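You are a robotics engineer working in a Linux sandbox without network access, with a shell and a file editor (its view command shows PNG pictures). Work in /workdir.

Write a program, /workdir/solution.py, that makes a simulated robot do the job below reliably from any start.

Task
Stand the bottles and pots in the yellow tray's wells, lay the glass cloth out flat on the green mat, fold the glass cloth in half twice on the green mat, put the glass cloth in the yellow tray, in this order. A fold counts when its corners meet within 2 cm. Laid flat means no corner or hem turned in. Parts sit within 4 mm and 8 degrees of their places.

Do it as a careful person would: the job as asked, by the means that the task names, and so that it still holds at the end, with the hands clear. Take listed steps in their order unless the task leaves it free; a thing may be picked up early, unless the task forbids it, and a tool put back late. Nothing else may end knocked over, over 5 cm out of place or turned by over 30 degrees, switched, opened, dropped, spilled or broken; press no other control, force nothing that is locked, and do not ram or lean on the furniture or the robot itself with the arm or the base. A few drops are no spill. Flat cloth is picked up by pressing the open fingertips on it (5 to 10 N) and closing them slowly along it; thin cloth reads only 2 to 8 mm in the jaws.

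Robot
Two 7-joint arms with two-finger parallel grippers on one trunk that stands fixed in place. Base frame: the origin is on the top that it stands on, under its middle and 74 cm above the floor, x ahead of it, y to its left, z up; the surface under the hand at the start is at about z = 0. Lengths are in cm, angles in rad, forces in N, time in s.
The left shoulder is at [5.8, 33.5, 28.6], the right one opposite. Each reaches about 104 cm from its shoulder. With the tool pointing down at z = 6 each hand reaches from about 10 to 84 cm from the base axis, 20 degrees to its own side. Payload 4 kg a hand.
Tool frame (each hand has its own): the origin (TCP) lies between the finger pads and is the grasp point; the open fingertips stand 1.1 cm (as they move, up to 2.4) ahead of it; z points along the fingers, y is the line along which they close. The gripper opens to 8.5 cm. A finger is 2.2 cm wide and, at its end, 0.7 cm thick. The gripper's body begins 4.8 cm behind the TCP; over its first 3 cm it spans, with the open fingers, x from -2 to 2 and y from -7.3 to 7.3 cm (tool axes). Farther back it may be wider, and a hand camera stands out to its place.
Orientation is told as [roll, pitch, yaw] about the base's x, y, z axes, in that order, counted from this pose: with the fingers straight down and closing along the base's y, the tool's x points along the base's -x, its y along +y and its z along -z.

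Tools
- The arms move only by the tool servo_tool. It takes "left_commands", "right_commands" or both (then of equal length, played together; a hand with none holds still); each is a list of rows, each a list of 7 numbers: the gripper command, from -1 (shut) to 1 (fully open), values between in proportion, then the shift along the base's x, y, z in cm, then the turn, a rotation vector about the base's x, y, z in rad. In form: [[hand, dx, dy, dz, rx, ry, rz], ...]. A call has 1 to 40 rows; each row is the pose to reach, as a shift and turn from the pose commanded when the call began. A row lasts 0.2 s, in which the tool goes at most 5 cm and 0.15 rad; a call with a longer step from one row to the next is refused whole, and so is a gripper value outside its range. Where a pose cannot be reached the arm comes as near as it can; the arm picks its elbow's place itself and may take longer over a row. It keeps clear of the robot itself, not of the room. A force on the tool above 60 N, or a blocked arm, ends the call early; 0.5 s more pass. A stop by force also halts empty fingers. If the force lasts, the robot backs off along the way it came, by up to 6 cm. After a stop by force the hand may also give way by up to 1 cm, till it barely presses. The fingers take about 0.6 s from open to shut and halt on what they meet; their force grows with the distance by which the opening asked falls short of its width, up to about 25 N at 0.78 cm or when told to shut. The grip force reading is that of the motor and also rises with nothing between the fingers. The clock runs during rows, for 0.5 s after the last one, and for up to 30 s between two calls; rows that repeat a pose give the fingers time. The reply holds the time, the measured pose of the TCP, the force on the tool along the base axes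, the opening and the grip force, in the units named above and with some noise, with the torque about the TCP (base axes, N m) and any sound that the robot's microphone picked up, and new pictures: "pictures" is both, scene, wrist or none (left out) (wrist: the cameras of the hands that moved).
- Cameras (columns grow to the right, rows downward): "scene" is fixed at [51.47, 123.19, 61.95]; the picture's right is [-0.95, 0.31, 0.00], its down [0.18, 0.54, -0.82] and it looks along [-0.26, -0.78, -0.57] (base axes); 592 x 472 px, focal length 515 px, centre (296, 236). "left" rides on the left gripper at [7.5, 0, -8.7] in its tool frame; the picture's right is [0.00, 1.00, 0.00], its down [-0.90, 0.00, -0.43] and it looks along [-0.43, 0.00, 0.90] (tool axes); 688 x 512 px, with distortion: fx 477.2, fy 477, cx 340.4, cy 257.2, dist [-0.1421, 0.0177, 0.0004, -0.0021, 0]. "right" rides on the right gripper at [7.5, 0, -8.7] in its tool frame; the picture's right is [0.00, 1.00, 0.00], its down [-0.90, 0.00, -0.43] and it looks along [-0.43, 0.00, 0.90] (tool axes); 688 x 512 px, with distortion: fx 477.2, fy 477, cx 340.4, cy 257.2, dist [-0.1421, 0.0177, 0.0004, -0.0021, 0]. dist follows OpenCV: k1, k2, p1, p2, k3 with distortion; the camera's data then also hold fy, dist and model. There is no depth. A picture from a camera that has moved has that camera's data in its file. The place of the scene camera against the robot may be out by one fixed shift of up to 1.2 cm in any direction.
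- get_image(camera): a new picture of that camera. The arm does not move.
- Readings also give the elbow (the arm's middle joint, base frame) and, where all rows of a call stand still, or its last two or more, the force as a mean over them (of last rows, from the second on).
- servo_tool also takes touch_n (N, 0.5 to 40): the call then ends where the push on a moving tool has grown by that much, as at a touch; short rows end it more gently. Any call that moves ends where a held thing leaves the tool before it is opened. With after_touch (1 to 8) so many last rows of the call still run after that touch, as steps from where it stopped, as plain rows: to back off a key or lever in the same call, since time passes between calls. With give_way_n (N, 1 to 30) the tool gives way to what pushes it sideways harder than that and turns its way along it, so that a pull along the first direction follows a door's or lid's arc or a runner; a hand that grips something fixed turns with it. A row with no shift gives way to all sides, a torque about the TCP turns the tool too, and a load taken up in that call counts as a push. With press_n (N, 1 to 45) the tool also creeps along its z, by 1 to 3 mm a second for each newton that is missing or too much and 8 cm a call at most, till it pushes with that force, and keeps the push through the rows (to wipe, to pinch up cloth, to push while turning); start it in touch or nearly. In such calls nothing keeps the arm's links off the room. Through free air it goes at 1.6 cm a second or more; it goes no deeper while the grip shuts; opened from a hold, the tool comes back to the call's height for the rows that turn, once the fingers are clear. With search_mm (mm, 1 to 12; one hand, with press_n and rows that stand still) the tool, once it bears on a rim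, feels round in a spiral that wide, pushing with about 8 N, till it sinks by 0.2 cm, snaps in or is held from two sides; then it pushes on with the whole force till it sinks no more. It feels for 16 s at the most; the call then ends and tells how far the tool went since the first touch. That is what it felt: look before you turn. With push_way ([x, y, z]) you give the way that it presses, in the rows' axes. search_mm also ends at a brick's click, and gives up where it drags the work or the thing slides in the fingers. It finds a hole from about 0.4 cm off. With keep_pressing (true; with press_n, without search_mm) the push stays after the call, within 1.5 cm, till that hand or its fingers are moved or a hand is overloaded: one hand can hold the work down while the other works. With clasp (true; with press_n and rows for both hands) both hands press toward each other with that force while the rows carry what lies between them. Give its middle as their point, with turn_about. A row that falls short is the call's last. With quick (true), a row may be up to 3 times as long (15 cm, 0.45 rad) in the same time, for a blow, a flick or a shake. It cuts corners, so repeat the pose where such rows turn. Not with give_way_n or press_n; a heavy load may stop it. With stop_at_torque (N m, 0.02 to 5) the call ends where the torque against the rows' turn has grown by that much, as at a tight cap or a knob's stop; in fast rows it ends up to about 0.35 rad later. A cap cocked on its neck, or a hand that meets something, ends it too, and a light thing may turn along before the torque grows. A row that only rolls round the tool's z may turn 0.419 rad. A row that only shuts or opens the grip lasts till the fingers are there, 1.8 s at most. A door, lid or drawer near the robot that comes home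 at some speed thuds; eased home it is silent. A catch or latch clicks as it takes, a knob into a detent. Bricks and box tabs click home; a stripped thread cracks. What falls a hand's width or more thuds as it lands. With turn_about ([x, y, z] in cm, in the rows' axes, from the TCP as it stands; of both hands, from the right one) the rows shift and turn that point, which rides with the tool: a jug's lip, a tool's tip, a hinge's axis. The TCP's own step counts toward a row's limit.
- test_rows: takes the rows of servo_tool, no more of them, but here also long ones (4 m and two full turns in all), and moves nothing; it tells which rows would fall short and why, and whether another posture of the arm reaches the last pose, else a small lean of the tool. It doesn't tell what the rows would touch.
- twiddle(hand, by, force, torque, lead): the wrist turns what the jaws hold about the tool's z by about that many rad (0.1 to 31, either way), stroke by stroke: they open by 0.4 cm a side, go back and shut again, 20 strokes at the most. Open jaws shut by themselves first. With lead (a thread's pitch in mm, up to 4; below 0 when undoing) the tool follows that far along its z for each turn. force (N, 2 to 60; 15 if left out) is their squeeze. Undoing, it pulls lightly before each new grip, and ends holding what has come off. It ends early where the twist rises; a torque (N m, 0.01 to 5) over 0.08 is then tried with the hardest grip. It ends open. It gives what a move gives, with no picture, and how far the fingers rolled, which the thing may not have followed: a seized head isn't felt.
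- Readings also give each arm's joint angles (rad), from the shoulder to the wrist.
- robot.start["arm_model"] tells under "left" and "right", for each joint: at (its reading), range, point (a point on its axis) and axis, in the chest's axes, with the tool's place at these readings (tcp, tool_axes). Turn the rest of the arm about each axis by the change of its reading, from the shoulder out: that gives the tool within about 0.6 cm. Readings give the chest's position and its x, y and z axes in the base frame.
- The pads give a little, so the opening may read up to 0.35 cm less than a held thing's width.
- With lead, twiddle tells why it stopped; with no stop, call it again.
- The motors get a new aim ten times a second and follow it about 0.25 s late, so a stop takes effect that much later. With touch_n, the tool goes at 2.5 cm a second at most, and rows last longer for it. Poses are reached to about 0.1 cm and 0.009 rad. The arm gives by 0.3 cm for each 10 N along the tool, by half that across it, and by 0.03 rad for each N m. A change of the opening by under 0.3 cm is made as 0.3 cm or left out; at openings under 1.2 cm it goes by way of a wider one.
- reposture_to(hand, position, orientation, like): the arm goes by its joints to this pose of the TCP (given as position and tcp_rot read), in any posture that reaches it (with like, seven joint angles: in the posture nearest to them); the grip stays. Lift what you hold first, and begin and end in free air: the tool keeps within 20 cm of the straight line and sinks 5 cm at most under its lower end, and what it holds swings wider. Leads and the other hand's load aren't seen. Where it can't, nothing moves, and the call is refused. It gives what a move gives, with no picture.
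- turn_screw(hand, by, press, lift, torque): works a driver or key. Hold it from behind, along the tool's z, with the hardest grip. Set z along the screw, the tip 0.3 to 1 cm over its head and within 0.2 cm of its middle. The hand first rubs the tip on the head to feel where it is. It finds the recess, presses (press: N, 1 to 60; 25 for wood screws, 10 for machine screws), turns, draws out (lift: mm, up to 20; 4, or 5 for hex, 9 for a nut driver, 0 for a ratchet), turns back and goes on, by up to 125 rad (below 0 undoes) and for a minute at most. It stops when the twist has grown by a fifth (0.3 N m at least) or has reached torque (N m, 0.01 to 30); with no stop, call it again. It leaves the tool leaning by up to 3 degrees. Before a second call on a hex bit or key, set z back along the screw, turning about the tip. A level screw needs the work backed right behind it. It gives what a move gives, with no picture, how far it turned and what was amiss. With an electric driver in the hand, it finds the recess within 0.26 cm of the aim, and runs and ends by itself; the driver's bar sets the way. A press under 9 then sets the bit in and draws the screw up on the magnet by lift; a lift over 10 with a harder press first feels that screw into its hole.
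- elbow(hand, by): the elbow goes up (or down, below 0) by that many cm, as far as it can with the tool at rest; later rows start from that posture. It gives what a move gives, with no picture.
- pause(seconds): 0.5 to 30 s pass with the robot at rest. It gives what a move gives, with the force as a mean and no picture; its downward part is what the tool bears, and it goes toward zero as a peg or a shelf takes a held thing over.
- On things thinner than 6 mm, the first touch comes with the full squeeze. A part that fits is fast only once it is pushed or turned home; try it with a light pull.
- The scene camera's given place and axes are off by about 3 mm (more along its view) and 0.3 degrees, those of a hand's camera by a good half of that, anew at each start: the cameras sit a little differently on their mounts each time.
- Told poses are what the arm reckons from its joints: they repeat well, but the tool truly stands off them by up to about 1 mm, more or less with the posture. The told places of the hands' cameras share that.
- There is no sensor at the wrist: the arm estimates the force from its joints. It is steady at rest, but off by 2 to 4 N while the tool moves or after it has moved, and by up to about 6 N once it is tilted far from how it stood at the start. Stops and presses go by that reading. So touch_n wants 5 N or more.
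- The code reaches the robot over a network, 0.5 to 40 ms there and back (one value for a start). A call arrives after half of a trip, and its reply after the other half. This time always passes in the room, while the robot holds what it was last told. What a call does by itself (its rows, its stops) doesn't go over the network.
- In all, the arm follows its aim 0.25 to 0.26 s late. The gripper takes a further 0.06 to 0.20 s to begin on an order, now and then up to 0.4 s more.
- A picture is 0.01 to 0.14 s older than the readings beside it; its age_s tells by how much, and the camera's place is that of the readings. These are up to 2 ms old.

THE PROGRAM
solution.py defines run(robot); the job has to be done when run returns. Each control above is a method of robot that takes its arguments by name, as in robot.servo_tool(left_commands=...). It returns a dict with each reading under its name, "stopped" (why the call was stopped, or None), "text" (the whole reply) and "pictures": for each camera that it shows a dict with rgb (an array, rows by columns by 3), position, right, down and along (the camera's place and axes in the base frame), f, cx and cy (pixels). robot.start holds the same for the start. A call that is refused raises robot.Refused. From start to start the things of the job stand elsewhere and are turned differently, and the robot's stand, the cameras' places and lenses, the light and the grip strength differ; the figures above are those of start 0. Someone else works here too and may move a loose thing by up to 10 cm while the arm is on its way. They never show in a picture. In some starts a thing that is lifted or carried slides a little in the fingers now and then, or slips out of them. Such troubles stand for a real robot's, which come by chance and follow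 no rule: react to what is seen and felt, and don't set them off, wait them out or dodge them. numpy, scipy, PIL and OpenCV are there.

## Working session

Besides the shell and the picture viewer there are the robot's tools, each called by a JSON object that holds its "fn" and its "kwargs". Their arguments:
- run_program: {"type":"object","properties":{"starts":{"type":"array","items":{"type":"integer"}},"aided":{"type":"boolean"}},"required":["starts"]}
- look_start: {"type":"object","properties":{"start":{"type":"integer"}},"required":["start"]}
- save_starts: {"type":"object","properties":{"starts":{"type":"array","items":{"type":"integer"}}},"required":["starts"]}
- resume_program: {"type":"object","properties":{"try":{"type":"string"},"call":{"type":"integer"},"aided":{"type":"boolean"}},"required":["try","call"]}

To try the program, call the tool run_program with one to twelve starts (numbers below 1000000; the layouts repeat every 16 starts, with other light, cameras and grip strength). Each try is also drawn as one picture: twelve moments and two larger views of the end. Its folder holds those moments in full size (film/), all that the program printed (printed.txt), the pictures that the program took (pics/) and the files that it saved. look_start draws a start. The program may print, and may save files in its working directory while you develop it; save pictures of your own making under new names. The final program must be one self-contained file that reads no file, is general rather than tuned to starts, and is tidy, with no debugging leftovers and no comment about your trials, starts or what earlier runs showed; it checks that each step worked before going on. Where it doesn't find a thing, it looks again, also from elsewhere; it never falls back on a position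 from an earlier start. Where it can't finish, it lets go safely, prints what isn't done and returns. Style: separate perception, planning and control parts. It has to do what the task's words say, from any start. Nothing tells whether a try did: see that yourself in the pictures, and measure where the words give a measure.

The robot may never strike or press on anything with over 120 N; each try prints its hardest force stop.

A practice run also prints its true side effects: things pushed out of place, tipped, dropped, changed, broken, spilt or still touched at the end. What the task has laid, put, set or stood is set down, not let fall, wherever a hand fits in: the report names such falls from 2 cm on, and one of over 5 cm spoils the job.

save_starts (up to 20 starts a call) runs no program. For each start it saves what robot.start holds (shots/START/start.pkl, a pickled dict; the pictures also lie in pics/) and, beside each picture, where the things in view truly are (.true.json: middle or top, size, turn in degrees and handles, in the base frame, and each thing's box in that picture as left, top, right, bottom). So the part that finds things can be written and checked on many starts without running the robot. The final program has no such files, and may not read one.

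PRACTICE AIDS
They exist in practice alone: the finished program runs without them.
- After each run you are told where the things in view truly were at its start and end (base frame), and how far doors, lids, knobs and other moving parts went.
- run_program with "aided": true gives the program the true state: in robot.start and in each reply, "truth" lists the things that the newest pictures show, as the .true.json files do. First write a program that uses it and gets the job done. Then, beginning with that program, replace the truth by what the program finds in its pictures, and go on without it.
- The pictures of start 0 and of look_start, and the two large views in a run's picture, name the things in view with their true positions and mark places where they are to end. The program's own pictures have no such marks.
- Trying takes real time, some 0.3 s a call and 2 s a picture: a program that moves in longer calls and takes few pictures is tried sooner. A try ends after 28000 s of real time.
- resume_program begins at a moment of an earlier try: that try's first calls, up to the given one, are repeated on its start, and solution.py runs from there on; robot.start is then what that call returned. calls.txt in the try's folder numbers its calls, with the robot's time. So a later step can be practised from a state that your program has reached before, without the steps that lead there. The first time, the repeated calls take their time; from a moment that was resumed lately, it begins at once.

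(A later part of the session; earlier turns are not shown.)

```bash
cd /workdir; cat src/30_perception.py
```

```text
# ======================================================================================
# Perception
# ======================================================================================

# Colours are told as log(red / green) and log(blue / green), less those of the mat.
CLOTH_HUE = np.array([0.30, 0.17])
WOOD_HUE = np.array([0.44, -0.04])
USUAL_MAT_COLOUR = np.array([-0.28, -0.22, 4.75])


# Where the middle of the instruction board's foot may be, in the mat's frame.
BOARD_PLACES = [Frame(np.array([x, y]), yaw)
                for x in np.arange(-31, -20, 0.7) for y in np.arange(-14, 16) for yaw in np.arange(-2, 3) * 0.05]


class Grid:
    """A raster over the bench: rows run along x, columns along y."""

    def __init__(self, low, high, step):
        self.origin, self.step = np.array(low, float), step
        self.xy = np.stack(np.meshgrid(*[np.arange(a, b, step) for a, b in zip(low, high)], indexing='ij'), -1)

    @classmethod
    def around(cls, centre, reach, step):
        return cls(np.asarray(centre) - reach, np.asarray(centre) + reach, step)

    def to_xy(self, pixel):
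        return self.origin + np.asarray(pixel, float)[..., ::-1] * self.step

    def to_pixel(self, xy):
        return ((np.asarray(xy, float)[..., :2] - self.origin) / self.step)[..., ::-1]

    def disc(self, radius):
        n = 2 * int(round(radius / self.step)) + 1
        return cv2.getStructuringElement(cv2.MORPH_ELLIPSE, (n, n))

    def value_at(self, image, xy):
        col, row = np.moveaxis(np.round(self.to_pixel(xy)).astype(int), -1, 0)
        return image[np.clip(row, 0, image.shape[0] - 1), np.clip(col, 0, image.shape[1] - 1)]


class View:
    """One picture with its camera. It keeps track of the pixels that the robot itself hides."""

    def __init__(self, picture, mount_error=np.zeros(3)):
        self.rgb = np.ascontiguousarray(picture['rgb'], np.uint8)
        self.axes = nearest_rotation(np.array([picture[k] for k in ('right', 'down', 'along')], float))
        self.eye = np.array(picture['position'], float) + mount_error @ self.axes
        self.focal = np.array([picture['f'], picture.get('fy', picture['f'])], float)
        self.centre = np.array([picture['cx'], picture['cy']], float)
        self.dist = np.array(picture.get('dist', np.zeros(5)), float)
        self.clear = np.ones(self.rgb.shape[:2], np.uint8)
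        logs = np.log(cv2.GaussianBlur(self.rgb.astype(np.float32), (0, 0), 0.7) + 4)
        self.colour = np.dstack([logs[..., 0] - logs[..., 1], logs[..., 2] - logs[..., 1], logs[..., 1]])

    def project(self, points):
        c = (np.asarray(points, float) - self.eye) @ self.axes.T
        x, y = np.moveaxis(c[..., :2] / np.maximum(c[..., 2:], 1e-3), -1, 0)
        r2 = np.minimum(x * x + y * y, 1.6)
        k1, k2, p1, p2, k3 = self.dist[:5]
        scale = 1 + r2 * (k1 + r2 * (k2 + r2 * k3))
        bent = np.stack([x * scale + 2 * p1 * x * y + p2 * (r2 + 2 * x * x),
                         y * scale + 2 * p2 * x * y + p1 * (r2 + 2 * y * y)], -1)
        return np.clip(bent * self.focal + self.centre, -5000, 5000)

    def lift(self, xy, z_from, z_to):
        """Where the line of sight through a point at one height passes another height."""
        return self.eye[:2] + (xy - self.eye[:2]) * (self.eye[2] - z_to) / (self.eye[2] - z_from)

    def top_map(self, grid, z):
        """Hues and brightness on the level plane at z, and which cells of it are seen."""
        pixel = self.project(np.dstack([grid.xy, np.full(grid.xy.shape[:2], z)])).astype(np.float32)
        colour = cv2.remap(self.colour, pixel, None, cv2.INTER_LINEAR, borderMode=cv2.BORDER_REPLICATE)
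        return colour, cv2.remap(self.clear, pixel, None, cv2.INTER_NEAREST) > 0

    def hide(self, balls):
        """Marks as unseen what lies behind the balls (rows of x, y, z, radius)."""
        ring = np.linspace(0, 2 * np.pi, 12, endpoint=False)[:, None]
        for *centre, radius in balls:
            sight = centre - self.eye
            distance = norm(sight)
            if sight @ self.axes[2] < 0.4 * distance or distance < 1.3 * radius:
                continue
            across = unit(np.cross(sight, self.axes[1]))
            spokes = np.cos(ring) * across + np.sin(ring) * np.cross(sight / distance, across)
            rim = centre + 1.04 * radius / np.sqrt(1 - (radius / distance) ** 2) * spokes
            cv2.fillConvexPoly(self.clear, cv2.convexHull(np.round(self.project(rim)).astype(np.int32)), 0)

    def green_colour(self):
        """The mat's colour in this picture, if enough of it shows."""
        green = (self.clear > 0) & (self.colour[..., 0] < -0.15) & (self.colour[..., 1] < -0.04)
        return np.median(self.colour[green], axis=0) if green.mean() > 0.03 else None

    def balance(self, mat_colour):
        """Takes the camera's colour cast out; what is blown out counts as white."""
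        self.colour = (self.colour - mat_colour).astype(np.float32)
        self.colour[self.rgb[..., 1] > 247, :2] = CLOTH_HUE


def is_green(colour):
    return norm(colour[..., :2]) < 0.17


def is_yellow(colour):
    return (colour[..., 1] < -0.33) & (np.abs(colour[..., 0] - 0.48) < 0.2)


def woodiness(colour):
    """0 for the hue of white things, 1 for the hue of the bench."""
    span = WOOD_HUE - CLOTH_HUE
    return (colour[..., :2] - CLOTH_HUE) @ span / (span @ span)


def is_white(colour):
    return (norm(colour[..., :2] - CLOTH_HUE) < 0.16) & (colour[..., 2] > -0.7)


def is_wood(colour):
    return norm(colour[..., :2] - WOOD_HUE) < 0.13


def largest_patch(mask):
    count, labels, stats, _ = cv2.connectedComponentsWithStats(mask.astype(np.uint8))
    return labels == 1 + np.argmax(stats[1:, cv2.CC_STAT_AREA]) if count > 1 else mask


def border_of(patch, seen, grid):
    """Points on a patch's outer border, and whether each has a free view on both sides."""
    contour = max(cv2.findContours(patch.astype(np.uint8), cv2.RETR_EXTERNAL, cv2.CHAIN_APPROX_NONE)[0], key=len)
    points = grid.to_xy(contour[:, 0])
    free = cv2.erode(seen.astype(np.uint8), grid.disc(0.5), borderValue=0)
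    return points, grid.value_at(free, points) > 0


def find_rectangle(member, seen, grid, size, levels=(lambda xy: xy,)):
    """The frame of a rectangle of known size that a partly hidden patch fills, or None. For a thing
    with height, the levels take the patch's border to its foot and to its top."""
    patch = largest_patch(cv2.morphologyEx((member & seen).astype(np.uint8), cv2.MORPH_OPEN, grid.disc(0.25)))
    if patch.sum() * grid.step ** 2 < 0.25 * size[0] * size[1]:
        return None
    points, free = border_of(patch, seen, grid)
    votes = cv2.resize(np.where(patch, 1.0, -1.0 * seen).astype(np.float32), None, fx=0.25, fy=0.25,
                       interpolation=cv2.INTER_AREA)
    window = Grid.around((0, 0), norm(size) / 2, 4 * grid.step)
    best = (-np.inf, None)
    for yaw in np.arange(-np.pi / 2, np.pi / 2, 0.05):
        inside = box_distance(Frame(np.zeros(2), yaw).to_local(window.xy), size / 2) < 0
        _, score, _, where = cv2.minMaxLoc(cv2.filter2D(votes, -1, inside.astype(np.float32),
                                                        borderType=cv2.BORDER_CONSTANT))
        best = max(best, (score, (*grid.to_xy(4 * np.array(where) + 1.5), yaw)), key=lambda item: item[0])

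    def misfit(v):
        return np.min([box_distance(Frame(v[:2], v[2]).to_local(level(points[free])), size / 2) for level in levels], 0)

    if free.sum() * grid.step < size[1]:
        return None
    fit = least_squares(misfit, best[1], loss='cauchy', f_scale=0.25, x_scale=[1, 1, 0.05])
    return Frame(fit.x[:2], fit.x[2]) if np.mean(np.abs(fit.fun) < 0.5) > 0.5 else None


def find_mat(view):
    grid = Grid.around(view.eye[:2] - [15, 0], np.array([45, 55]), 0.2)
    colour, seen = view.top_map(grid, MAT_TOP)
    mat = find_rectangle(is_green(colour), seen, grid, np.array([MAT_SIDE, MAT_SIDE]))
    return mat and Frame(mat.origin, wrap(4 * mat.yaw) / 4)


def find_bench_edge(view, mat):
    """The x at which the bench ends beyond the mat."""
    grid = Grid(mat.origin + [MAT_SIDE / 2 + 0.5, -15], mat.origin + [MAT_SIDE / 2 + 15, 15], 0.1)
    colour, seen = view.top_map(grid, 0.0)
    hue = np.median(colour[..., :2], axis=1)
    off_bench = (norm(hue - np.median(hue[3:15], axis=0)) > 0.07) | (seen.mean(1) < 0.5)
    off_bench[:10] = False
    return grid.xy[np.argmax(off_bench) if off_bench.any() else -1, 0, 0]


def board_votes(view, mat):
    """How well the picture agrees with each of BOARD_PLACES: the face pale, the bench round it bare."""
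    local = Grid((-2.75, -BOARD_WIDTH / 2 - 3.5), (2, BOARD_WIDTH / 2 + 4), 1.0).xy.reshape(-1, 2)
    on_face = (local[:, 0] < 0) & (np.abs(local[:, 1]) < BOARD_WIDTH / 2)
    spots = np.array([mat.to_base(place.to_base(local)) for place in BOARD_PLACES])
    heights = np.broadcast_to(np.where(on_face, -local[:, 0] * np.tan(BOARD_SLOPE), 0), spots.shape[:2])
    pale = np.pad(np.where(is_wood(view.colour) | is_green(view.colour), -1, is_white(view.colour)) * view.clear.astype(int), 1)
    pixel = np.clip(np.round(view.project(np.dstack([spots, heights]))).astype(int) + 1, 0, np.array(pale.shape[::-1]) - 1)
    return pale[pixel[..., 1], pixel[..., 0]] @ np.where(on_face, 1, -1)


def circle_scores(view, grid, z, radius, bright):
    """How clearly (0 to 1) a level circle, bright or dark, shows round each cell. Of a bright
    one, a cap, the rim away from the camera counts most."""
    colour, seen = view.top_map(grid, z)
    shade = colour[..., 2] + colour[..., 1].clip(max=CLOTH_HUE[1]) if bright else -colour[..., 2]
    slope = np.stack(np.gradient(cv2.GaussianBlur(shade.astype(np.float32), (0, 0), max(0.04 / grid.step, 0.6)), grid.step), -1)
    slope *= (seen / (norm(slope) + 1.0))[..., None]
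    reach = int((radius + 0.2) / grid.step) + 1
    offset = np.stack(np.mgrid[-reach:reach + 1, -reach:reach + 1], -1) * grid.step
    outward = offset / (norm(offset)[..., None] + 1e-9)
    weight = np.exp(-0.5 * ((norm(offset) - radius) / max(0.05, 0.6 * grid.step)) ** 2)
    if bright:
        weight *= np.where(outward @ unit(grid.xy.mean((0, 1)) - view.eye[:2]) > -0.35, 1.0, 0.15)
    kernel = (-weight[..., None] * outward / weight.sum()).astype(np.float32)
    return sum(cv2.filter2D(slope[..., k].astype(np.float32), -1, kernel[..., k], borderType=cv2.BORDER_CONSTANT)
               for k in (0, 1))


def find_circle(view, guess, z, radius, bright, search):
    """The centre of a clear circle near the guess, or None."""
    grid = Grid.around(guess, radius + search + 0.3, 0.03)
    score = np.where(norm(grid.xy - guess) > search, -1, circle_scores(view, grid, z, radius, bright))
    peak = np.unravel_index(np.argmax(score), score.shape)
    if score[peak] < 0.36 or norm(grid.xy[peak] - guess) > search - 0.05:
        return None
    near = np.maximum(score - 0.93 * score[peak], 0) * (norm(grid.xy - grid.xy[peak]) < 0.2)
    return (grid.xy * near[..., None]).sum((0, 1)) / near.sum()


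def find_well(view, kind, guess, search=1.2):
    return find_circle(view, guess, TRAY_TOP - 0.05, kind.well_radius, False, search)


def find_cap(view, kind, guess, floor=0.0, search=1.2):
    centre = find_circle(view, guess, floor + kind.height - 0.05, kind.cap_radius - 0.03, True, search)
    if centre is None:
        return None
    colour, seen = view.top_map(Grid.around(centre, 0.55 * kind.cap_radius, 0.1), floor + kind.height)
    return centre if seen.mean() > 0.3 and is_white(colour)[seen].mean() > 0.8 else None


def find_tray(view):
    """The tray's frame; of the two ways round, that in which its recess shows where it should."""
    grid = Grid.around(view.eye[:2] - [15, 0], np.array([40, 45]), 0.15)
    colour, seen = view.top_map(grid, TRAY_TOP)
    yellow = cv2.morphologyEx(is_yellow(colour).astype(np.uint8), cv2.MORPH_CLOSE, grid.disc(0.6)) > 0
    tray = find_rectangle(yellow, seen, grid, TRAY_SIZE, (lambda xy: xy, lambda xy: view.lift(xy, TRAY_TOP, 0.1)))
    if tray is None or grid.value_at(seen, tray.to_base(Grid.around((0, 0), TRAY_SIZE / 2, 1.0).xy)).mean() < 0.75:
        return None

    def unevenness(frame):
        spots = frame.to_base([(-10.8, y) for y in np.arange(-9.5, 9.5, 0.15)])
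        values = grid.value_at(colour, spots)[grid.value_at(seen, spots)]
        return norm(np.diff(values[::3], axis=0)).mean() if len(values) > 20 else 0.03

    return max(tray, Frame(tray.origin, wrap(tray.yaw + np.pi)), key=unevenness)


def is_body(colour, kind):
    hue, want = colour[..., :2] - CLOTH_HUE, np.array(kind.hue)
    along = hue @ unit(want)
    return (along > 0.33 * norm(want) + 0.25 * (want[1] < 0)) & (np.abs(cross2(hue, unit(want))) < 0.27 * along)


def find_standing(view, kind, on_bench):
    """Where a container stands: a white cap of its size over a body of its colour."""
    grid = Grid.around(view.eye[:2] - [18, 0], np.array([34, 42]), 0.12)

    def share(test, z, radius):
        colour, seen = view.top_map(grid, z)
        disc = grid.disc(radius).astype(np.float32)
        return cv2.filter2D((test(colour) & seen).astype(np.float32), -1, disc / disc.sum())

    coloured = share(lambda colour: is_body(colour, kind), 0.3, kind.radius)
    likely = (share(is_white, kind.height, 0.75 * kind.cap_radius) > 0.85) & (coloured > 0.03) & on_bench(grid.xy)
    score = likely * (circle_scores(view, grid, kind.height, kind.cap_radius, True) + 0.3 * np.minimum(coloured, 0.3))
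    peak = np.unravel_index(np.argmax(score), score.shape)
    return find_cap(view, kind, grid.xy[peak], search=0.6) if score[peak] > 0.25 else None


def find_bare_spots(view, near, on_bench):
    """Spots with a hand's breadth of bare mat or bare bench round them, the nearest first."""
    grid = Grid.around(near, 27.0, 0.5)
    colour, seen = view.top_map(grid, MAT_TOP)
    seen &= on_bench(grid.xy)
    bare = sum(cv2.erode(cv2.medianBlur((kind & seen).astype(np.uint8), 3), grid.disc(4.5), borderValue=0)
               for kind in (is_green(colour), is_wood(colour)))
    return sorted(grid.xy[::6, ::6][bare[::6, ::6] > 0], key=lambda spot: norm(spot - near))


def mount_error_from(views, tray):
    """The shift of a hand camera on its mount (picture axes), from views of the wells taken
    from opposite sides, and the tray's frame that goes with it. None if the wells don't show."""
    sightings = [(view, kind, find_well(view, kind, tray.to_base(kind.well_at)))
                 for view in views for kind in CONTAINERS]
    sightings = [s for s in sightings if s[2] is not None]
    if min(sum(s[0] is view for s in sightings) for view in views) < 3:
        return None

    def misfit(v):
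        frame, errors = Frame(v[3:5], v[5]), [v[:3] * 0.1]
        for view, kind, centre in sightings:
            shift = v[:3] @ view.axes
            errors.append(view.lift(centre, TRAY_TOP, TRAY_TOP - shift[2]) + shift[:2] - frame.to_base(kind.well_at))
        return np.concatenate(errors)

    fit = least_squares(misfit, [0, 0, 0, *tray.origin, tray.yaw], loss='soft_l1', f_scale=0.05)
    return (fit.x[:3], Frame(fit.x[3:5], fit.x[5])) if np.abs(fit.fun[3:]).mean() < 0.08 else None
```

```bash
cd /workdir; cat src/35_cloth_perception.py src/40_planning.py
```

```text
Tip = namedtuple('Tip', 'xy inward angle square hems')
Rectangle = namedtuple('Rectangle', 'frame size corners misfit blunt')


class Cloth:
    """The cloth's outline from above, anticlockwise, with its tips. A square tip is a true corner;
    its hems are the two straight edges that leave it, as (direction, length)."""

    STEP = 0.2

    def __init__(self, border, free):
        lengths = np.r_[0, np.cumsum(norm(np.diff(border, axis=0, append=border[:1])))]
        where = np.searchsorted(lengths, np.arange(0, lengths[-1], self.STEP / 4), 'right') - 1
        points, self.sure = gaussian_filter1d(border[where], 3, axis=0, mode='wrap')[::4], free[where[::4]]
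        if cross2(points, np.roll(points, -1, 0)).sum() < 0:
            points, self.sure = points[::-1], self.sure[::-1]
        wedges = cross2(points, np.roll(points, -1, 0))
        self.points, self.area = points, wedges.sum() / 2
        self.centre = wedges @ (points + np.roll(points, -1, 0)) / (6 * self.area)
        ahead, behind = (np.roll(points, round(k / self.STEP), 0) - points for k in (-2.5, 2.5))
        angles = np.arctan2(cross2(ahead, behind), (ahead * behind).sum(1)) % (2 * np.pi)
        self.tips = [self.tip_at(i) for i in np.flatnonzero(angles < 2.45)
                     if angles[i] <= angles[self.stretch(i, -2, 2)].min() and self.sure[self.stretch(i, -2.5, 2.5)].all()]
        self.corners = [tip for tip in self.tips if tip.square]

    def stretch(self, i, start, end):
        step = 1 if end > start else -1
        return (i + np.arange(round(start / self.STEP), round(end / self.STEP) + step, step)) % len(self.points)

    def tip_at(self, i):
        (p, d, bent_ahead), (q, e, bent_behind) = (fit_line(self.points[self.stretch(i, 0.6 * s, 4.5 * s)]) for s in (1, -1))
        apex, angle = lines_meet(p, d, q, e), np.arctan2(cross2(d, e), d @ e) % (2 * np.pi)
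        blunt = norm(self.points[self.stretch(i, -1, 1)] - apex).min()
        square = abs(angle - np.pi / 2) < 0.22 and blunt < 0.55 and max(bent_ahead, bent_behind) < 0.22
        hems = []
        for s, along in ((1, d), (-1, e)):
            edge = self.points[self.stretch(i, s, s * CLOTH_SIDE)] - apex
            astray = np.r_[np.abs(cross2(edge, along)) > 0.4 + 0.08 * np.abs(edge @ along), True]
            hems.append((along, 1 + self.STEP * np.argmax(astray)))
        return Tip(apex if square else self.points[i], unit(d + e), angle, square, hems)

    def as_rectangle(self):
        """The rectangle that fits the outline best: its frame, its sizes, and the outline's distance
        from it at worst and at each corner."""
        points = self.points[self.sure]
        centre, size, degrees = cv2.minAreaRect(self.points.astype(np.float32))

        def misfit(v):
            return box_distance(Frame(v[:2], v[2]).to_local(points), v[3:] / 2)

        fit = least_squares(misfit, [*centre, np.radians(degrees), *size], loss='soft_l1', f_scale=0.2)
        quarters = round(fit.x[2] / (np.pi / 2))
        frame, size = Frame(fit.x[:2], fit.x[2] - quarters * np.pi / 2), np.roll(fit.x[3:], quarters)
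        corners = frame.to_base(size / 2 * [(-1, -1), (1, -1), (1, 1), (-1, 1)])
        return Rectangle(frame, size, corners, np.abs(fit.fun).max(), max(map(self.distance, corners)))

    def nearest(self, xy):
        return self.points[np.argmin(norm(self.points - xy))]

    def distance(self, xy):
        """Below zero inside the outline."""
        return -cv2.pointPolygonTest(self.points.astype(np.float32), (float(xy[0]), float(xy[1])), True)


def cloth_patch(colour, seen, grid):
    """The largest pale patch, with the blue stripe that crosses it."""
    redder, bluer, brighter = np.moveaxis(colour, -1, 0)
    pale = seen & (redder > 0.16) & (redder < 0.5) & (woodiness(colour) < 0.45) & (brighter > -0.7)
    core = largest_patch(cv2.morphologyEx(pale.astype(np.uint8), cv2.MORPH_OPEN, grid.disc(0.6)))
    if not core.any():
        return core
    light = np.median(brighter[core > 0])
    stripe = seen & (bluer > 0.22) & (redder <= 0.2) & (brighter > light - 0.45)
    broad = cv2.morphologyEx(pale.astype(np.uint8), cv2.MORPH_OPEN, grid.disc(0.4))
    stripe &= cv2.morphologyEx(broad, cv2.MORPH_CLOSE, grid.disc(0.8)) > 0
    body = largest_patch(cv2.morphologyEx(broad | stripe, cv2.MORPH_CLOSE, grid.disc(0.3)))
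    fringe = (cv2.dilate(body.astype(np.uint8), grid.disc(0.6)) > 0) & pale & (brighter > light - 0.35)
    return largest_patch(cv2.morphologyEx((body | fringe).astype(np.uint8), cv2.MORPH_OPEN, grid.disc(0.1))) > 0


def find_cloth(view, cloth_ground, z=0.4, reach=45.0):
    """The cloth as the picture shows it on the part of the bench where it can lie, or None."""
    grid = Grid.around(view.lift(view.eye[:2] + view.axes[2, :2], view.eye[2] + view.axes[2, 2], z), reach, 0.1)
    colour, seen = view.top_map(grid, z)
    seen &= cloth_ground(grid.xy)
    patch = cloth_patch(colour, seen, grid)
    if patch.sum() * grid.step ** 2 < min(60, 0.1 * reach ** 2):
        return None
    return Cloth(*border_of(patch, seen, grid))

# ======================================================================================
# Planning: the arms, the room, and ways through it
# ======================================================================================

SAFE_HEIGHT = 20.0


def fill_box(low, high, radius):
    """Balls (rows of x, y, z, radius) that fill a box."""
    ticks = [np.linspace(a + radius, b - radius, max(1, int(np.ceil((b - a) / radius)) - 1)) for a, b in zip(low, high)]
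    centres = np.stack(np.meshgrid(*ticks), -1).reshape(-1, 3)
    return np.c_[centres, np.full(len(centres), radius)]


def fill_rod(a, b, radius):
    centres = np.linspace(a, b, int(norm(np.subtract(b, a)) / 2.5) + 2)
    return np.c_[centres, np.full(len(centres), radius)]


def placed(balls, pose):
    return np.c_[pose[0] + balls[:, :3] @ pose[1].T, balls[:, 3]]


def finger_balls(opening):
    """The fingers and their links, in the tool frame."""
    inner, tip = opening / 2, fingertip_reach(opening)
    one = np.vstack([fill_box((-1.15, inner - 0.05, tip - 4.0), (1.15, inner + 0.85, tip + 0.05), 0.45),
                     fill_box((-1.0, inner + 0.2, tip - 4.0), (1.0, inner + 1.6, tip - 1.6), 0.7),
                     fill_box((-1.9, inner - 0.2, tip - 6.4), (1.9, inner + 2.8, tip - 3.9), 0.9)])
    return np.vstack([one, one * [1, -1, 1, 1]])


HAND_BODY = np.vstack([fill_box((-2, -7.3, -9.0), (2, 7.3, -4.8), 1.5),
                       fill_box((3, -2.4, -12.5), (10.2, 2.4, -7.0), 1.5),
                       fill_box((3, -4.8, -20.0), (10.2, 4.8, -14.5), 2.0),
                       fill_box((-7, -2.5, -12.5), (-3, 2.5, -8.0), 1.5),
                       fill_rod((0, 0, -11.5), (0, 0, -31.0), 4.7)])


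def hand_balls(pose, opening):
    return placed(np.vstack([finger_balls(opening), HAND_BODY]), pose)


class Arm:
    """The kinematics of one arm."""

    def __init__(self, start, hand):
        model = start['arm_model'][hand]
        chest, origin = np.array(start['chest axes'], float).T, np.array(start['chest position'], float)
        self.low, self.high = np.array(model['range']).T + [[0.03], [-0.03]]
        self.points = np.array(model['point']) @ chest.T + origin
        self.pivots = np.array([unit(a) for a in model['axis']]) @ chest.T
        self.tool = (chest @ model['tcp'] + origin, nearest_rotation(chest @ np.array(model['tool_axes']).T))
        self.tool, self.points, self.pivots = self.forward(-np.array(model['at']))
        self.base = self.points[0, :2]

    def forward(self, joints):
        """The tool's pose, and a point on each joint's axis with that axis."""
        axes, shift = np.eye(3), np.zeros(3)
        points, pivots = np.zeros((7, 3)), np.zeros((7, 3))
        for i, step in enumerate(Rotation.from_rotvec(self.pivots * np.asarray(joints)[:, None]).as_matrix()):
            points[i], pivots[i] = axes @ self.points[i] + shift, axes @ self.pivots[i]
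            axes = axes @ step
            shift = points[i] - axes @ self.points[i]
        return (axes @ self.tool[0] + shift, axes @ self.tool[1]), points, pivots

    def follow(self, pose, joints):
        """The joints near the given ones that reach the pose, or None."""
        joints = np.array(joints, float)
        for _ in range(15):
            (position, axes), points, pivots = self.forward(joints)
            error = np.r_[(pose[0] - position) / 30, turn_between(axes, pose[1])]
            if norm(error) < 2e-3:
                return joints
            jacobian = np.vstack([np.cross(pivots, position - points).T / 30, pivots.T]) * [1, 1, 0.3, 1, 1, 1, 1]
            step = jacobian.T @ np.linalg.solve(jacobian @ jacobian.T + 1e-3 * np.eye(6), error)
            step[2] *= 0.3
            joints = np.clip(joints + step * min(1, 0.4 / np.abs(step).max()), self.low, self.high)
        return None

    def posture(self, pose):
        """The joints that reach the pose with the elbow at its highest, or None."""
        upper, lower = norm(self.points[3] - self.points[1]), norm(self.points[5] - self.points[3])
        span = pose[0] - pose[1][:, 2] * norm(self.tool[0] - self.points[5]) - at(self.base, self.points[1, 2])
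        bend = (span @ span - upper ** 2 - lower ** 2) / (2 * upper * lower)
        if not np.cos(self.high[3]) < bend < 0.97:
            return None
        elbow = np.arccos(bend)
        shoulder = np.arctan2(norm(span[:2]), span[2]) - np.arctan2(lower * np.sin(elbow), upper + lower * bend)
        joints = np.array([heading(span) * np.sign(self.pivots[0, 2]), shoulder, 0, elbow, 0, 0, 0])
        (_, axes), _, pivots = self.forward(joints)
        wrist = nearest_rotation(np.column_stack([np.cross(pivots[5], pivots[4]), pivots[5], pivots[4]]))
        a, b, c = Rotation.from_matrix(wrist.T @ pose[1] @ axes.T @ wrist).as_euler('ZYZ')
        if abs(a) > np.pi / 2:
            a, b, c = wrap(a + np.pi), -b, wrap(c + np.pi)
        joints[4:] = a, b, c * np.sign(pivots[6] @ pivots[4])
        if np.any(joints < self.low) or np.any(joints > self.high):
            return None
        return self.follow(pose, joints)

    def column_balls(self):
        return fill_rod(at(self.base, 1.0), at(self.base, self.points[1, 2]), 4.9)

    def link_balls(self, joints):
        points = self.forward(joints)[1]
        return np.vstack([fill_rod(points[1], points[3], 5.6), fill_rod(points[3], points[5], 5.2)])

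    def balls(self, joints, opening):
        return np.vstack([self.link_balls(joints), hand_balls(self.forward(joints)[0], opening)])


class Room:
    """What is known of the bench and the things on it, as room to keep clear of."""

    def __init__(self, arms):
        self.arms = arms
        self.mat = None
        self.bench_edge = None
        self.board_votes = np.zeros(len(BOARD_PLACES))
        self.tray = None
        self.cloth = None
        self.standing = {}   # container: (x, y, z) of its foot

    def surface(self, xy):
        return MAT_TOP if np.abs(self.mat.to_local(xy)).max() < MAT_SIDE / 2 else 0.0

    def well_foot(self, kind):
        return at(self.tray.to_base(kind.well_at), TRAY_FLOOR)

    def fixed_distance(self, p):
        """Distance from the camera pole between the arms, and from the wall and the instruction
        board behind the mat."""
        pole = segment_distance(p, (0, 0, 8), (-13, 0, 75)) - 2.2
        foot = np.maximum(segment_distance(p[..., :2], (-0.5, 0), (-10, 0)) - 5.8, p[..., 2] - 11)
        if self.mat is None:
            return np.minimum(pole, foot)
        local, z = self.mat.to_local(p), p[..., 2]
        ahead, aside = np.moveaxis(BOARD_PLACES[np.argmax(self.board_votes)].to_local(local), -1, 0)
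        board = np.maximum.reduce([(ahead - 0.5) * np.sin(BOARD_SLOPE) + z * np.cos(BOARD_SLOPE),
                                   np.abs(aside) - BOARD_WIDTH / 2 - 1, z - BOARD_HEIGHT])
        return np.minimum.reduce([pole, foot, board, local[..., 0] + 48.5])

    def on_bench(self, xy):
        free = self.fixed_distance(np.concatenate([xy, np.zeros_like(xy[..., :1])], -1)) > 0
        if self.tray is not None:
            free &= box_distance(self.tray.to_local(xy), TRAY_SIZE / 2) > 0
        return free & (xy[..., 0] < self.bench_edge)

    def cloth_ground(self, xy):
        ahead, aside = np.moveaxis(self.mat.to_local(xy), -1, 0)
        return (xy[..., 0] < self.bench_edge - 0.3) & (ahead > -MAT_SIDE / 2) & (aside < 47) & (norm(xy) > 7)

    def clearance(self, balls, skip=None):
        p, gaps = balls[:, :3], []
        if self.tray is not None:
            local = self.tray.to_local(p)
            gaps.append(np.maximum(box_distance(np.c_[local, p[:, 2]], np.r_[TRAY_SIZE / 2, TRAY_TOP - 0.6]),
                                   -box_distance(local - RECESS_AT, RECESS_SIDE / 2)))
        for kind, foot in self.standing.items():
            if kind is not skip:
                off = norm(p[:, :2] - foot[:2])
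                for radius, top in ((kind.radius, kind.shoulder + 0.4), (kind.cap_radius, kind.height)):
                    gaps.append(box_distance(np.c_[off, p[:, 2] - foot[2]], (radius, top)))
        return float((np.minimum.reduce(gaps + [self.fixed_distance(p)]) - balls[:, 3]).min())

    def hand_clearance(self, pose, opening, skip=None):
        """The gap between a hand and the room, the arms' columns included."""
        balls = hand_balls(pose, opening)
        columns = [(segment_distance(balls[:, :3], at(arm.base), at(arm.base, arm.points[1, 2])) - balls[:, 3]).min() - 6.0
                   for arm in self.arms.values()]
        return min(self.clearance(balls, skip), *columns)

    def swing_is_clear(self, hand, start, end, opening):
        """Whether the straight way between two postures keeps well off everything."""
        for joints in np.linspace(start, end, 3 + int(np.abs(end - start).max() / 0.15))[1:-1]:
            balls = self.arms[hand].balls(joints, opening)
            if self.clearance(balls) < 1.5 or (balls[:, 2] - balls[:, 3]).min() < 9:
                return False
        return True

    def postures_along(self, hand, poses, joints):
        """The joints at each pose in turn, or None where the arm cannot follow with its links clear."""
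        arm, postures = self.arms[hand], []
        for pose in poses:
            joints = None if joints is None else arm.follow(pose, joints)
            if joints is None or abs(joints[2]) > 1.0 or self.clearance(arm.link_balls(joints)) < 2:
                return None
            postures.append(joints)
        return postures

    def can_follow(self, hand, poses):
        return self.postures_along(hand, poses, self.arms[hand].posture(poses[0])) is not None

    def arms_apart(self, postures, opening):
        left, right = (self.arms[hand].balls(postures[hand], opening) for hand in HANDS)
        return (cdist(left[:, :3], right[:, :3]) - left[:, 3:] - right[:, 3]).min()


def between(start, end, step=3.0, step_turn=0.25):
    """Poses along the straight way from one pose to another, the first left out."""
    spin = turn_between(start[1], end[1])
    count = max(1, int(np.ceil(max(norm(end[0] - start[0]) / step, norm(spin) / step_turn))))
    return [(start[0] + s * (end[0] - start[0]), Rotation.from_rotvec(s * spin).as_matrix() @ start[1])
            for s in np.arange(1, count + 1) / count]


def raised(pose, by):
    return pose[0] + by * UP, pose[1]


def at_safe_height(pose):
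    return raised(pose, max(0.0, SAFE_HEIGHT - pose[0][2]))


def wrist_twist(arm, xy, yaw):
    """A hand's yaw, counted from the middle of the wrist's range at that place."""
    return wrap(yaw - heading(xy - arm.base) - np.pi)


# ======================================================================================
# Planning: bottles and pots
# ======================================================================================

Hold = namedtuple('Hold', 'yaw lean')


def holding_pose(kind, foot, hold):
    """The tool's pose when it holds a container that stands at foot."""
    axes = hand_axes(hold.yaw, hold.lean)
    ahead = fingertip_reach(kind.grip_width) - 1.25 + 0.9 * abs(np.sin(hold.lean))
    return foot + kind.grip_height * UP - ahead * axes[:, 2], axes


def best_hold(room, hand, kind, foot, lean, opening, enough):
    """The roomiest hold with that lean on a container at foot, with its cost, or None."""
    arm, found = room.arms[hand], []
    for yaw in room.tray.yaw + np.arange(24) * np.pi / 12:
        twist, pose = abs(wrist_twist(arm, foot[:2], yaw)), holding_pose(kind, foot, Hold(yaw, lean))
        if twist < 2.5 and arm.posture(pose) is not None:
            gap = min(room.hand_clearance(raised(pose, up), opening, kind) for up in (0, 2, 5, 12))
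            if gap > 0.13 * enough:
                found.append((2 * max(0, enough - gap) + 0.3 * twist, Hold(yaw, lean)))
    for cost, hold in sorted(found):
        pose = holding_pose(kind, foot, hold)
        if room.can_follow(hand, between(at_safe_height(pose), raised(pose, -0.5))):
            return cost, hold
    return None


def plan_put(room, hand, kind, goal, lean):
    return best_hold(room, hand, kind, goal, lean, kind.grip_width + 1.2, 0.8)


def plan_holds(room, hand, kind, foot, goal):
    """How to take a container, and how to hold it at its goal: (take, put, opening) or None."""
    plans = []
    for lean in (0.0, -0.25, 0.25, -0.45, 0.45, -0.6, -0.8):
        put = plan_put(room, hand, kind, goal, lean)
        for spare in (3.0, 1.6):
            opening = min(OPEN, kind.grip_width + spare)
            take = put and best_hold(room, hand, kind, foot, lean, opening, 2.0)
            if take:
                plans.append((take[0] + put[0] + 4 * abs(lean) + 0.3 * (3 - spare), take[1], put[1], opening))
                if take[0] < 0.8:
                    break
        if plans and min(plans)[0] < 1.3 + 4 * abs(lean):
            break
    return min(plans)[1:] if plans else None


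def plan_carry(room, hand, kind, start, take, end, put):
    """Poses that take an upright container round the arm's column from start to end (its foot),
    no higher than the things on the way ask for."""
    arm = room.arms[hand]
    (near, far), angles = [norm(p[:2] - arm.base) for p in (start, end)], [heading(p[:2] - arm.base) for p in (start, end)]
    twists = wrist_twist(arm, start[:2], take.yaw), wrist_twist(arm, end[:2], put.yaw)
    count = int(max(abs(angles[1] - angles[0]) * 35 + abs(far - near), 14 * abs(twists[1] - twists[0])) / 2.5) + 3
    for bulge in (0, 6, 12, 20):
        spots, holds, heights = [], [], []
        for s in np.linspace(0, 1, count):
            angle = angles[0] + s * (angles[1] - angles[0])
            spots.append(arm.base + direction(angle) * (near + s * (far - near) + bulge * np.sin(np.pi * s) ** 0.7))
            holds.append(Hold(angle + np.pi + twists[0] + s * (twists[1] - twists[0]), take.lean))
            for z in np.arange(1.5, 16):
                foot = at(spots[-1], z)
                load = np.c_[np.linspace(foot, foot + kind.height * UP, 4) + kind.radius * UP, np.full(4, kind.radius)]
                load[0] = (*(foot + 0.6 * kind.radius * UP), 1.2 * kind.radius)
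                over_cloth = room.cloth is not None and z < 7.5 and room.cloth.distance(spots[-1]) < 3 + kind.radius
                if not over_cloth and room.clearance(load, kind) > 0.4 and \
                        room.hand_clearance(holding_pose(kind, foot, holds[-1]), kind.grip_width, kind) > 1.0:
                    break
            heights.append(z)
        heights = [max(h - 1.5 * max(0, abs(i - k) - 1) for k, h in enumerate(heights)) for i in range(count)]
        heights[-1] = max(heights[-1], end[2])
        poses = [holding_pose(kind, at(xy, z), hold) for xy, z, hold in zip(spots, heights, holds)]
        if room.can_follow(hand, poses):
            return poses
    return None
```

```bash
cd /workdir; cat src/50_cloth_planning.py src/60_control.py
```

```text
# ======================================================================================
# Planning: the cloth
# ======================================================================================

PINCH_OPENING = 4.0
FINGER_HALF_WIDTH = 1.1
BITE = 2.5             # how far inside the cloth's edge the fingertips close
RELEASE_HEIGHT = 1.0

# A place on the cloth's edge, the direction into the cloth there, and the best direction to close along.
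Edge = namedtuple('Edge', 'xy inward closing')
# One hand's part in a move: where it pinches and how, and the poses that follow.
Part = namedtuple('Part', 'edge hold poses')


def pinch_spot(room, edge):
    xy = edge.xy + BITE * edge.inward
    return at(xy, room.surface(xy))


def pinching_pose(room, edge, hold, opening=0.0):
    """The tool's pose with the fingertips on the bench. The inner one stays put as they close."""
    axes = hand_axes(hold.yaw, hold.lean)
    lower_edge = np.clip(-hold.lean / 0.2, -1, 1) * FINGER_HALF_WIDTH * axes[:, 0]
    outward = -np.sign(axes[:2, 1] @ edge.inward) * axes[:, 1]
    return pinch_spot(room, edge) + outward * opening / 2 - fingertip_reach(opening) * axes[:, 2] - lower_edge, axes


def pinch_holds(room, hand, edge):
    """Ways to pinch at an edge, each with its cost."""
    arm, found = room.arms[hand], []
    for slew in (0.0, 0.35, -0.35, 0.7, -0.7):
        closing = heading(edge.closing) + slew
        for yaw in (closing + np.pi / 2, closing - np.pi / 2) if direction(closing) @ edge.inward > 0.68 else ():
            for lean in (0.0, -0.25, 0.25, -0.45, 0.45, -0.6, 0.6) if abs(wrist_twist(arm, edge.xy, yaw)) < 2.85 else ():
                pose = pinching_pose(room, edge, Hold(yaw, lean), PINCH_OPENING)
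                if arm.posture(raised(pose, -0.7)) is not None and room.hand_clearance(pose, PINCH_OPENING) > 0.2 \
                        and room.can_follow(hand, between(at_safe_height(pose), pose, 6.0)):
                    found.append((2 * abs(lean) + 1.5 * abs(slew), Hold(yaw, lean)))
                    break
    return sorted(found)


def carrying_poses(arm, hold, track, slew):
    """Poses along a track (rows of the fingertips' x, y, z and the cloth's turn). The hand turns with
    the cloth, by slew more, and comes to tilt the way that suits its reach."""
    gone = np.r_[0, np.cumsum(norm(np.diff(track[:, :3], axis=0)))]
    poses = []
    for (*spot, turned), way in zip(track, gone):
        reach, yaw = np.array(spot[:2]) - arm.base, hold.yaw + turned + slew * way / gone[-1]
        suited = unit(reach) * np.clip((np.hypot(norm(reach), spot[2] + 4) - 40) / 55, -0.6, 0.6)
        tilt = -hold.lean * direction(yaw)
        tilt += (suited - tilt) * min(1.0, way / 15)
        axes = turn(at(-left_of(tilt)), norm(tilt)) @ hand_axes(yaw)
        poses.append((spot - fingertip_reach(0.0) * axes[:, 2], axes))
    return poses[1:]


def hand_ways(room, hand, edge, track):
    """A hand's workable parts along a track, each with its cost and its postures."""
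    arm, found = room.arms[hand], []
    for cost, hold in pinch_holds(room, hand, edge):
        start = arm.posture(pinching_pose(room, edge, hold))
        for slew in (0.0, 0.4, -0.4, 0.8, -0.8) if start is not None else ():
            poses = carrying_poses(arm, hold, track, slew)
            postures = room.postures_along(hand, poses, start)
            if postures and all(room.hand_clearance(pose, PINCH_OPENING) > 0.2 for pose in poses[::-2]):
                found.append((cost + 1.5 * abs(slew), Part(edge, hold, poses), [start] + postures))
                break
    return found


def plan_parts(room, edges, tracks):
    """The cheapest parts for the hands that keep the arms apart: (cost, {hand: part}) or None."""
    ways = [hand_ways(room, hand, edges[hand], tracks[hand]) for hand in edges]
    for choice in sorted(product(*ways), key=lambda choice: sum(way[0] for way in choice)):
        if len(choice) == 1 or all(room.arms_apart(dict(zip(edges, postures)), PINCH_OPENING) > 0.5
                                   for postures in list(zip(*(way[2] for way in choice)))[::2]):
            return sum(way[0] for way in choice), {hand: way[1] for hand, way in zip(edges, choice)}
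    return None


def lay_tracks(room, edges, source, goal, drop):
    """Tracks that lift the cloth till it hangs free, and draw it down on the bench so that the held
    edge ends at the goal. The frames lie mid-edge and head into the cloth; drop is the hanging length."""
    swing, ahead = wrap(goal.yaw - source.yaw), direction(goal.yaw)
    peeled, hung = source.origin + 0.3 * drop * unit(room.cloth.centre - source.origin), goal.origin + (drop + 6) * ahead
    keys = np.array([(*source.origin, 0, 0), (*source.origin, 3, 0), (*peeled, 0.7 * drop, 0.1 * swing),
                     (*(0.7 * peeled + 0.3 * hung), drop + 4, 0.3 * swing), (*hung, drop + 4, swing),
                     (*(hung - 4 * ahead), drop - 3, swing), (*(goal.origin + 3 * ahead), 3, swing),
                     (*goal.origin, RELEASE_HEIGHT, swing)])
    steps = np.vstack([keys[:1]] + [np.linspace(a, b, 2 + int(max(norm(b[:3] - a[:3]) / 4, abs(b[3] - a[3]) / 0.2)))[1:]
                                    for a, b in zip(keys, keys[1:])])
    tracks = {}
    for hand, edge in edges.items():
        first = source.to_local(pinch_spot(room, edge))
        places = np.linspace(first, [abs(first[0]), 0.985 * first[1]], 6)
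        tracks[hand] = np.array([(*Frame(step[:2], source.yaw + step[3]).to_base(places[min(i, 5)]), step[2] + MAT_TOP, step[3])
                                 for i, step in enumerate(steps)])
    return tracks


def flat_place(room):
    """The middle of the cloth's back hem when it lies on the mat, clear of the left arm's column."""
    base = room.arms['left'].base
    x = np.clip(room.mat.origin[0] + MAT_SIDE / 2 - CLOTH_SIDE - 1.0, base[0] + 5.8, base[0] + 9)
    y = np.clip(base[1] + 3, *(room.mat.origin[1] + np.array([-1, 1]) * ((MAT_SIDE - CLOTH_SIDE) / 2 - 0.8)))
    return Frame(np.array([x, y]), 0.0)


def work_places(room, length):
    """Where a cloth of that length can be drawn out on the free bench."""
    x, y = room.bench_edge - 17, room.mat.origin[1]
    places = [Frame(np.array([x, y + aside]), np.pi / 2) for aside in (-46, -30)] \
        + [Frame(np.array([x, y + aside + length]), -np.pi / 2) for aside in (-43, -30)]
    if length < CLOTH_SIDE + 1:
        places.append(Frame(np.array([x - 15, y - 33]), 0.0))
    return places


def corner_edge(tip, closing):
    return Edge(tip.xy, tip.inward, closing)


def hem_grips(cloth):
    """Pairs of edges on one straight hem that begins at a corner, the widest first, each with the
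    frame in the middle of that hem."""
    found = []
    for tip in cloth.corners:
        for along, length in tip.hems:
            inward = left_of(along) * np.sign(left_of(along) @ tip.inward)
            far = [other for other in cloth.tips if abs(norm(other.xy - tip.xy) - CLOTH_SIDE) < 1.5
                   and unit(other.xy - tip.xy) @ along > 0.97 and abs(other.angle - np.pi / 2) < 0.4]
            if far and length > 8:
                second, worth = corner_edge(far[0], inward), CLOTH_SIDE + 3 * far[0].square
            elif length > 13:
                worth = min(length, CLOTH_SIDE) - 2
                second = Edge(cloth.nearest(tip.xy + worth * along), inward, inward)
            else:
                continue
            along = unit(second.xy - tip.xy)
            source = Frame(tip.xy + CLOTH_SIDE / 2 * along, heading(left_of(along) * np.sign(left_of(along) @ inward)))
            found.append((worth, (corner_edge(tip, inward), second), source))
    return sorted(found, key=lambda grip: -grip[0])


def plan_lay(room, edges, source, goals, drop):
    """The easiest way to lay the cloth from the edges to one of the goals: {hand: part} or None."""
    options = []
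    for hands in (HANDS, HANDS[::-1]):
        for flipped in (0, 1)[:len(edges)]:
            start = Frame(source.origin, source.yaw + flipped * np.pi)
            for goal in goals:
                tracks = lay_tracks(room, dict(zip(hands, edges)), start, goal, drop)
                reach = max(np.abs(norm(track[:, :2] - room.arms[hand].base) - 45).max() for hand, track in tracks.items())
                crossed = len(edges) > 1 and (tracks['left'] - tracks['right'])[:, 1].min() < -8
                if reach < 36 and not crossed:
                    options.append((abs(wrap(goal.yaw - start.yaw)) + FLIP_COST * flipped + reach / 15, hands, tracks))
    for _, hands, tracks in sorted(options, key=lambda option: option[0])[:6]:
        plan = plan_parts(room, dict(zip(hands, edges)), tracks)
        if plan is not None:
            return plan[1]
    return None


FLIP_COST = 1.0


def plan_hem_lay(room, edges, source):
    span = norm(edges[0].xy - edges[1].xy)
    drop = np.hypot(CLOTH_SIDE, CLOTH_SIDE - span) - 2
    return (span > 22 and plan_lay(room, edges, source, [flat_place(room)], drop)) \
        or plan_lay(room, edges, source, work_places(room, CLOTH_SIDE), drop)


def plan_tip_lay(room, tip):
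    drop = np.sqrt(2) * CLOTH_SIDE - (BITE if tip.square else 6)
    return plan_lay(room, [corner_edge(tip, tip.inward)], Frame(tip.xy, heading(tip.inward)), work_places(room, drop), drop)


def plan_fold(room, edges, targets):
    """Takes each edge over to its target, the place on the opposite edge that it is to cover."""
    for hands in (HANDS, HANDS[::-1]):
        tracks = {}
        for hand, edge, target in zip(hands, edges, targets):
            start, across = pinch_spot(room, edge), unit(target - edge.xy)
            end = at(start[:2] + target - edge.xy - 2 * BITE * (edge.inward @ across) * across, MAT_TOP + FOLD_RELEASE)
            share = np.linspace(0, 1, 11)
            rise = FOLD_RISE * norm(end - start) / 2 * np.interp(share, [0, 0.1, 0.5, 0.9, 1], [0, 0.3, 1, 0.25, 0])
            tracks[hand] = np.c_[start + share[:, None] * (end - start) + rise[:, None] * UP, 0 * share]
        plan = plan_parts(room, dict(zip(hands, edges)), tracks)
        if plan is not None:
            return plan[1]
    return None


FOLD_RISE, FOLD_RELEASE = 0.85, 1.3


def plan_stow(room, edge):
    """Hangs the folded cloth from an edge, and draws it down in the middle of the tray's recess."""
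    half, start = CLOTH_SIDE / 4, pinch_spot(room, edge)
    middle, drop = room.tray.to_base(RECESS_AT), 2 * half - BITE
    for swing in sorted(wrap(room.tray.yaw + np.arange(4) * np.pi / 2 - heading(edge.inward)), key=abs)[:3]:
        ahead = direction(heading(edge.inward) + swing)
        keys = np.array([(*start, 0), (*(start + 3 * UP), 0), (*at(start[:2] + half * edge.inward, drop + 5), 0),
                         (*at(middle + (half - 0.5) * ahead, drop + 6), swing),
                         (*at(middle + (half - 0.5) * ahead, drop + 1.5), swing),
                         (*at(middle + (half - 3.5) * ahead, drop - 1.5), swing),
                         (*at(middle - (half - BITE) * ahead, TRAY_FLOOR + 1.5), swing)])
        track = np.vstack([keys[:1]] + [np.linspace(a, b, 2 + int(max(norm(b[:3] - a[:3]) / 4, abs(b[3] - a[3]) / 0.2)))[1:]
                                        for a, b in zip(keys, keys[1:])])
        plan = plan_parts(room, {'left': edge}, {'left': track})
        if plan is not None:
            return plan[1]
    return None


# ======================================================================================
# Control
# ======================================================================================

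ROW_TIME = 0.2


def grip_command(opening):
    return float(np.clip(2 * opening / OPEN - 1, -1, 1))


class Rig:
    """The robot: moves in absolute poses, and pictures with the robot's own parts masked."""

    def __init__(self, robot):
        self.robot, self.state = robot, robot.start
        self.arms = {hand: Arm(robot.start, hand) for hand in HANDS}
        self.room = Room(self.arms)
        self.aim = {hand: self.pose(hand) for hand in HANDS}
        self.asked = {hand: 0.0 if self.opening(hand) < 1 else self.opening(hand) for hand in HANDS}
        self.mount_error = {hand: np.zeros(3) for hand in HANDS}
        self.mat_colour = dict.fromkeys(HANDS, USUAL_MAT_COLOUR)

    def pose(self, hand):
        axes = Rotation.from_euler('xyz', self.state[hand + '_tcp_rot']).as_matrix() @ FINGERS_DOWN
        return np.array(self.state[hand + '_position'], float), axes

    def joints(self, hand):
        return np.array(self.state[hand + '_joint angles'], float)

    def opening(self, hand):
        return float(self.state[hand + '_opening'])

    def look(self, hand):
        view = View(self.robot.get_image(camera=hand)['pictures'][hand], self.mount_error[hand])
        view.hide(placed(finger_balls(self.opening(hand)) + [0, 0, 0, 0.2], self.pose(hand)))
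        for name, arm in self.arms.items():
            view.hide(arm.column_balls())
            view.hide(arm.link_balls(self.joints(name)) if name == hand else arm.balls(self.joints(name), self.opening(name)))
        green = view.green_colour()
        if green is not None:
            self.mat_colour[hand] = green
        view.balance(self.mat_colour[hand])
        return view

    def send(self, rows, **options):
        """One call: rows is {hand: [(pose, opening), ...]}. Tells whether it ran to its end."""
        commands = {hand + '_commands': [[grip_command(opening), *map(float, pose[0] - self.aim[hand][0]),
                                          *map(float, turn_between(self.aim[hand][1], pose[1]))]
                                         for pose, opening in steps] for hand, steps in rows.items()}
        try:
            self.state = self.robot.servo_tool(**commands, **options)
        except self.robot.Refused as why:
            raise Trouble(f'a move was refused ({why})')
        arrived = not self.state['stopped']
        for hand, steps in rows.items():
            goal, self.asked[hand] = steps[-1]
            position, axes = self.pose(hand)
            miss = norm(position - goal[0])
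            if 'press_n' not in options and (miss > 0.8 or norm(turn_between(axes, goal[1])) > 0.06):
                arrived = False
            self.aim[hand] = goal if arrived and miss < 0.15 else (position, axes)
        return arrived

    def play(self, rows, **options):
        """Any number of rows, in as many calls as they need."""
        while len(next(iter(rows.values()))):
            count = min(40, *[sum(np.cumprod([norm(turn_between(self.aim[hand][1], pose[1])) < 2.6 for pose, _ in steps]))
                              for hand, steps in rows.items()])
            if not self.send({hand: steps[:count] for hand, steps in rows.items()}, **options):
                return False
            rows = {hand: steps[count:] for hand, steps in rows.items()}
        return True

    def try_move(self, paths, speed=20.0, opening=None, **options):
        """Moves each hand through its poses, all hands in step. Tells whether they arrived."""
        rows, now = {hand: [] for hand in paths}, dict(self.aim)
        for goals in zip(*paths.values()):
            legs = {hand: (now[hand], goal) for hand, goal in zip(paths, goals)}
            count = max(len(between(*leg, speed * ROW_TIME, 0.13)) for leg in legs.values())
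            for hand, (start, goal) in legs.items():
                spin = turn_between(start[1], goal[1])
                rows[hand] += [((start[0] + s * (goal[0] - start[0]), Rotation.from_rotvec(s * spin).as_matrix() @ start[1]),
                                self.asked[hand] if opening is None else opening) for s in np.arange(1, count + 1) / count]
                now[hand] = goal
        return self.play(rows, **options)

    def move(self, paths, speed=20.0, opening=None, **options):
        if not self.try_move(paths, speed, opening, **options):
            raise Trouble(f'a hand did not get there ({self.state["stopped"] or "out of reach"})')

    def shift(self, hands, by, speed=20.0, opening=None):
        self.move({hand: [(self.aim[hand][0] + by, self.aim[hand][1])] for hand in hands}, speed, opening)

    def fingers(self, hands, openings, **options):
        """Takes the fingers through the openings, one to a row, with the hands at rest."""
        return self.send({hand: [(self.aim[hand], opening) for opening in openings] for hand in hands}, **options)

    def rise(self, hand, opening=None):
        if self.aim[hand][0][2] < SAFE_HEIGHT - 1:
            self.try_move({hand: [at_safe_height(self.aim[hand])]}, opening=opening)

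    def roll(self, hand, by):
        position, axes = self.aim[hand]
        steps = np.linspace(0, by, 2 + int(abs(by) / 0.38))[1:]
        self.play({hand: [((position, axes @ turn(UP, step)), self.asked[hand]) for step in steps]})

    def swing(self, hand, pose, joints):
        arm, now = self.arms[hand], self.joints(hand)
        rolled = np.r_[now[:6], joints[6]]
        if abs(joints[6] - now[6]) > 1 and self.room.swing_is_clear(hand, now, rolled, OPEN) \
                and self.room.swing_is_clear(hand, rolled, joints, OPEN):
            self.roll(hand, (joints[6] - now[6]) * np.sign(arm.pivots[6] @ arm.tool[1][:, 2]))
        angles = Rotation.from_matrix(pose[1] @ FINGERS_DOWN).as_euler('xyz')
        try:
            self.state = self.robot.reposture_to(hand=hand, position=pose[0].tolist(), orientation=angles.tolist(),
                                                 like=joints.tolist())
        except self.robot.Refused as why:
            raise Trouble(f'the {hand} arm found no way ({why})')
        self.aim[hand] = self.pose(hand)
        if norm(self.aim[hand][0] - pose[0]) > 1:
            raise Trouble(f'the {hand} arm was held up')

    def travel(self, hand, pose, opening=OPEN):
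        """Takes a hand up, over by its joints, and down to the pose. With no opening it keeps its grip."""
        arm, high = self.arms[hand], at_safe_height(pose)
        joints = arm.posture(high)
        if joints is None:
            raise Trouble(f'the {hand} arm cannot reach {np.round(pose[0])}')
        self.rise(hand)
        if not self.room.swing_is_clear(hand, self.joints(hand), joints, OPEN):
            for end in (self.joints(hand), joints):
                halfway = np.r_[0.6 * end[0], 0.25, 0, 1.4, 0, 1.2, end[6]]
                self.swing(hand, arm.forward(halfway)[0], halfway)
        self.swing(hand, high, joints)
        if pose[0][2] < high[0][2] or (opening is not None and abs(self.opening(hand) - opening) > 0.3):
            self.move({hand: [pose]}, opening=opening)
```

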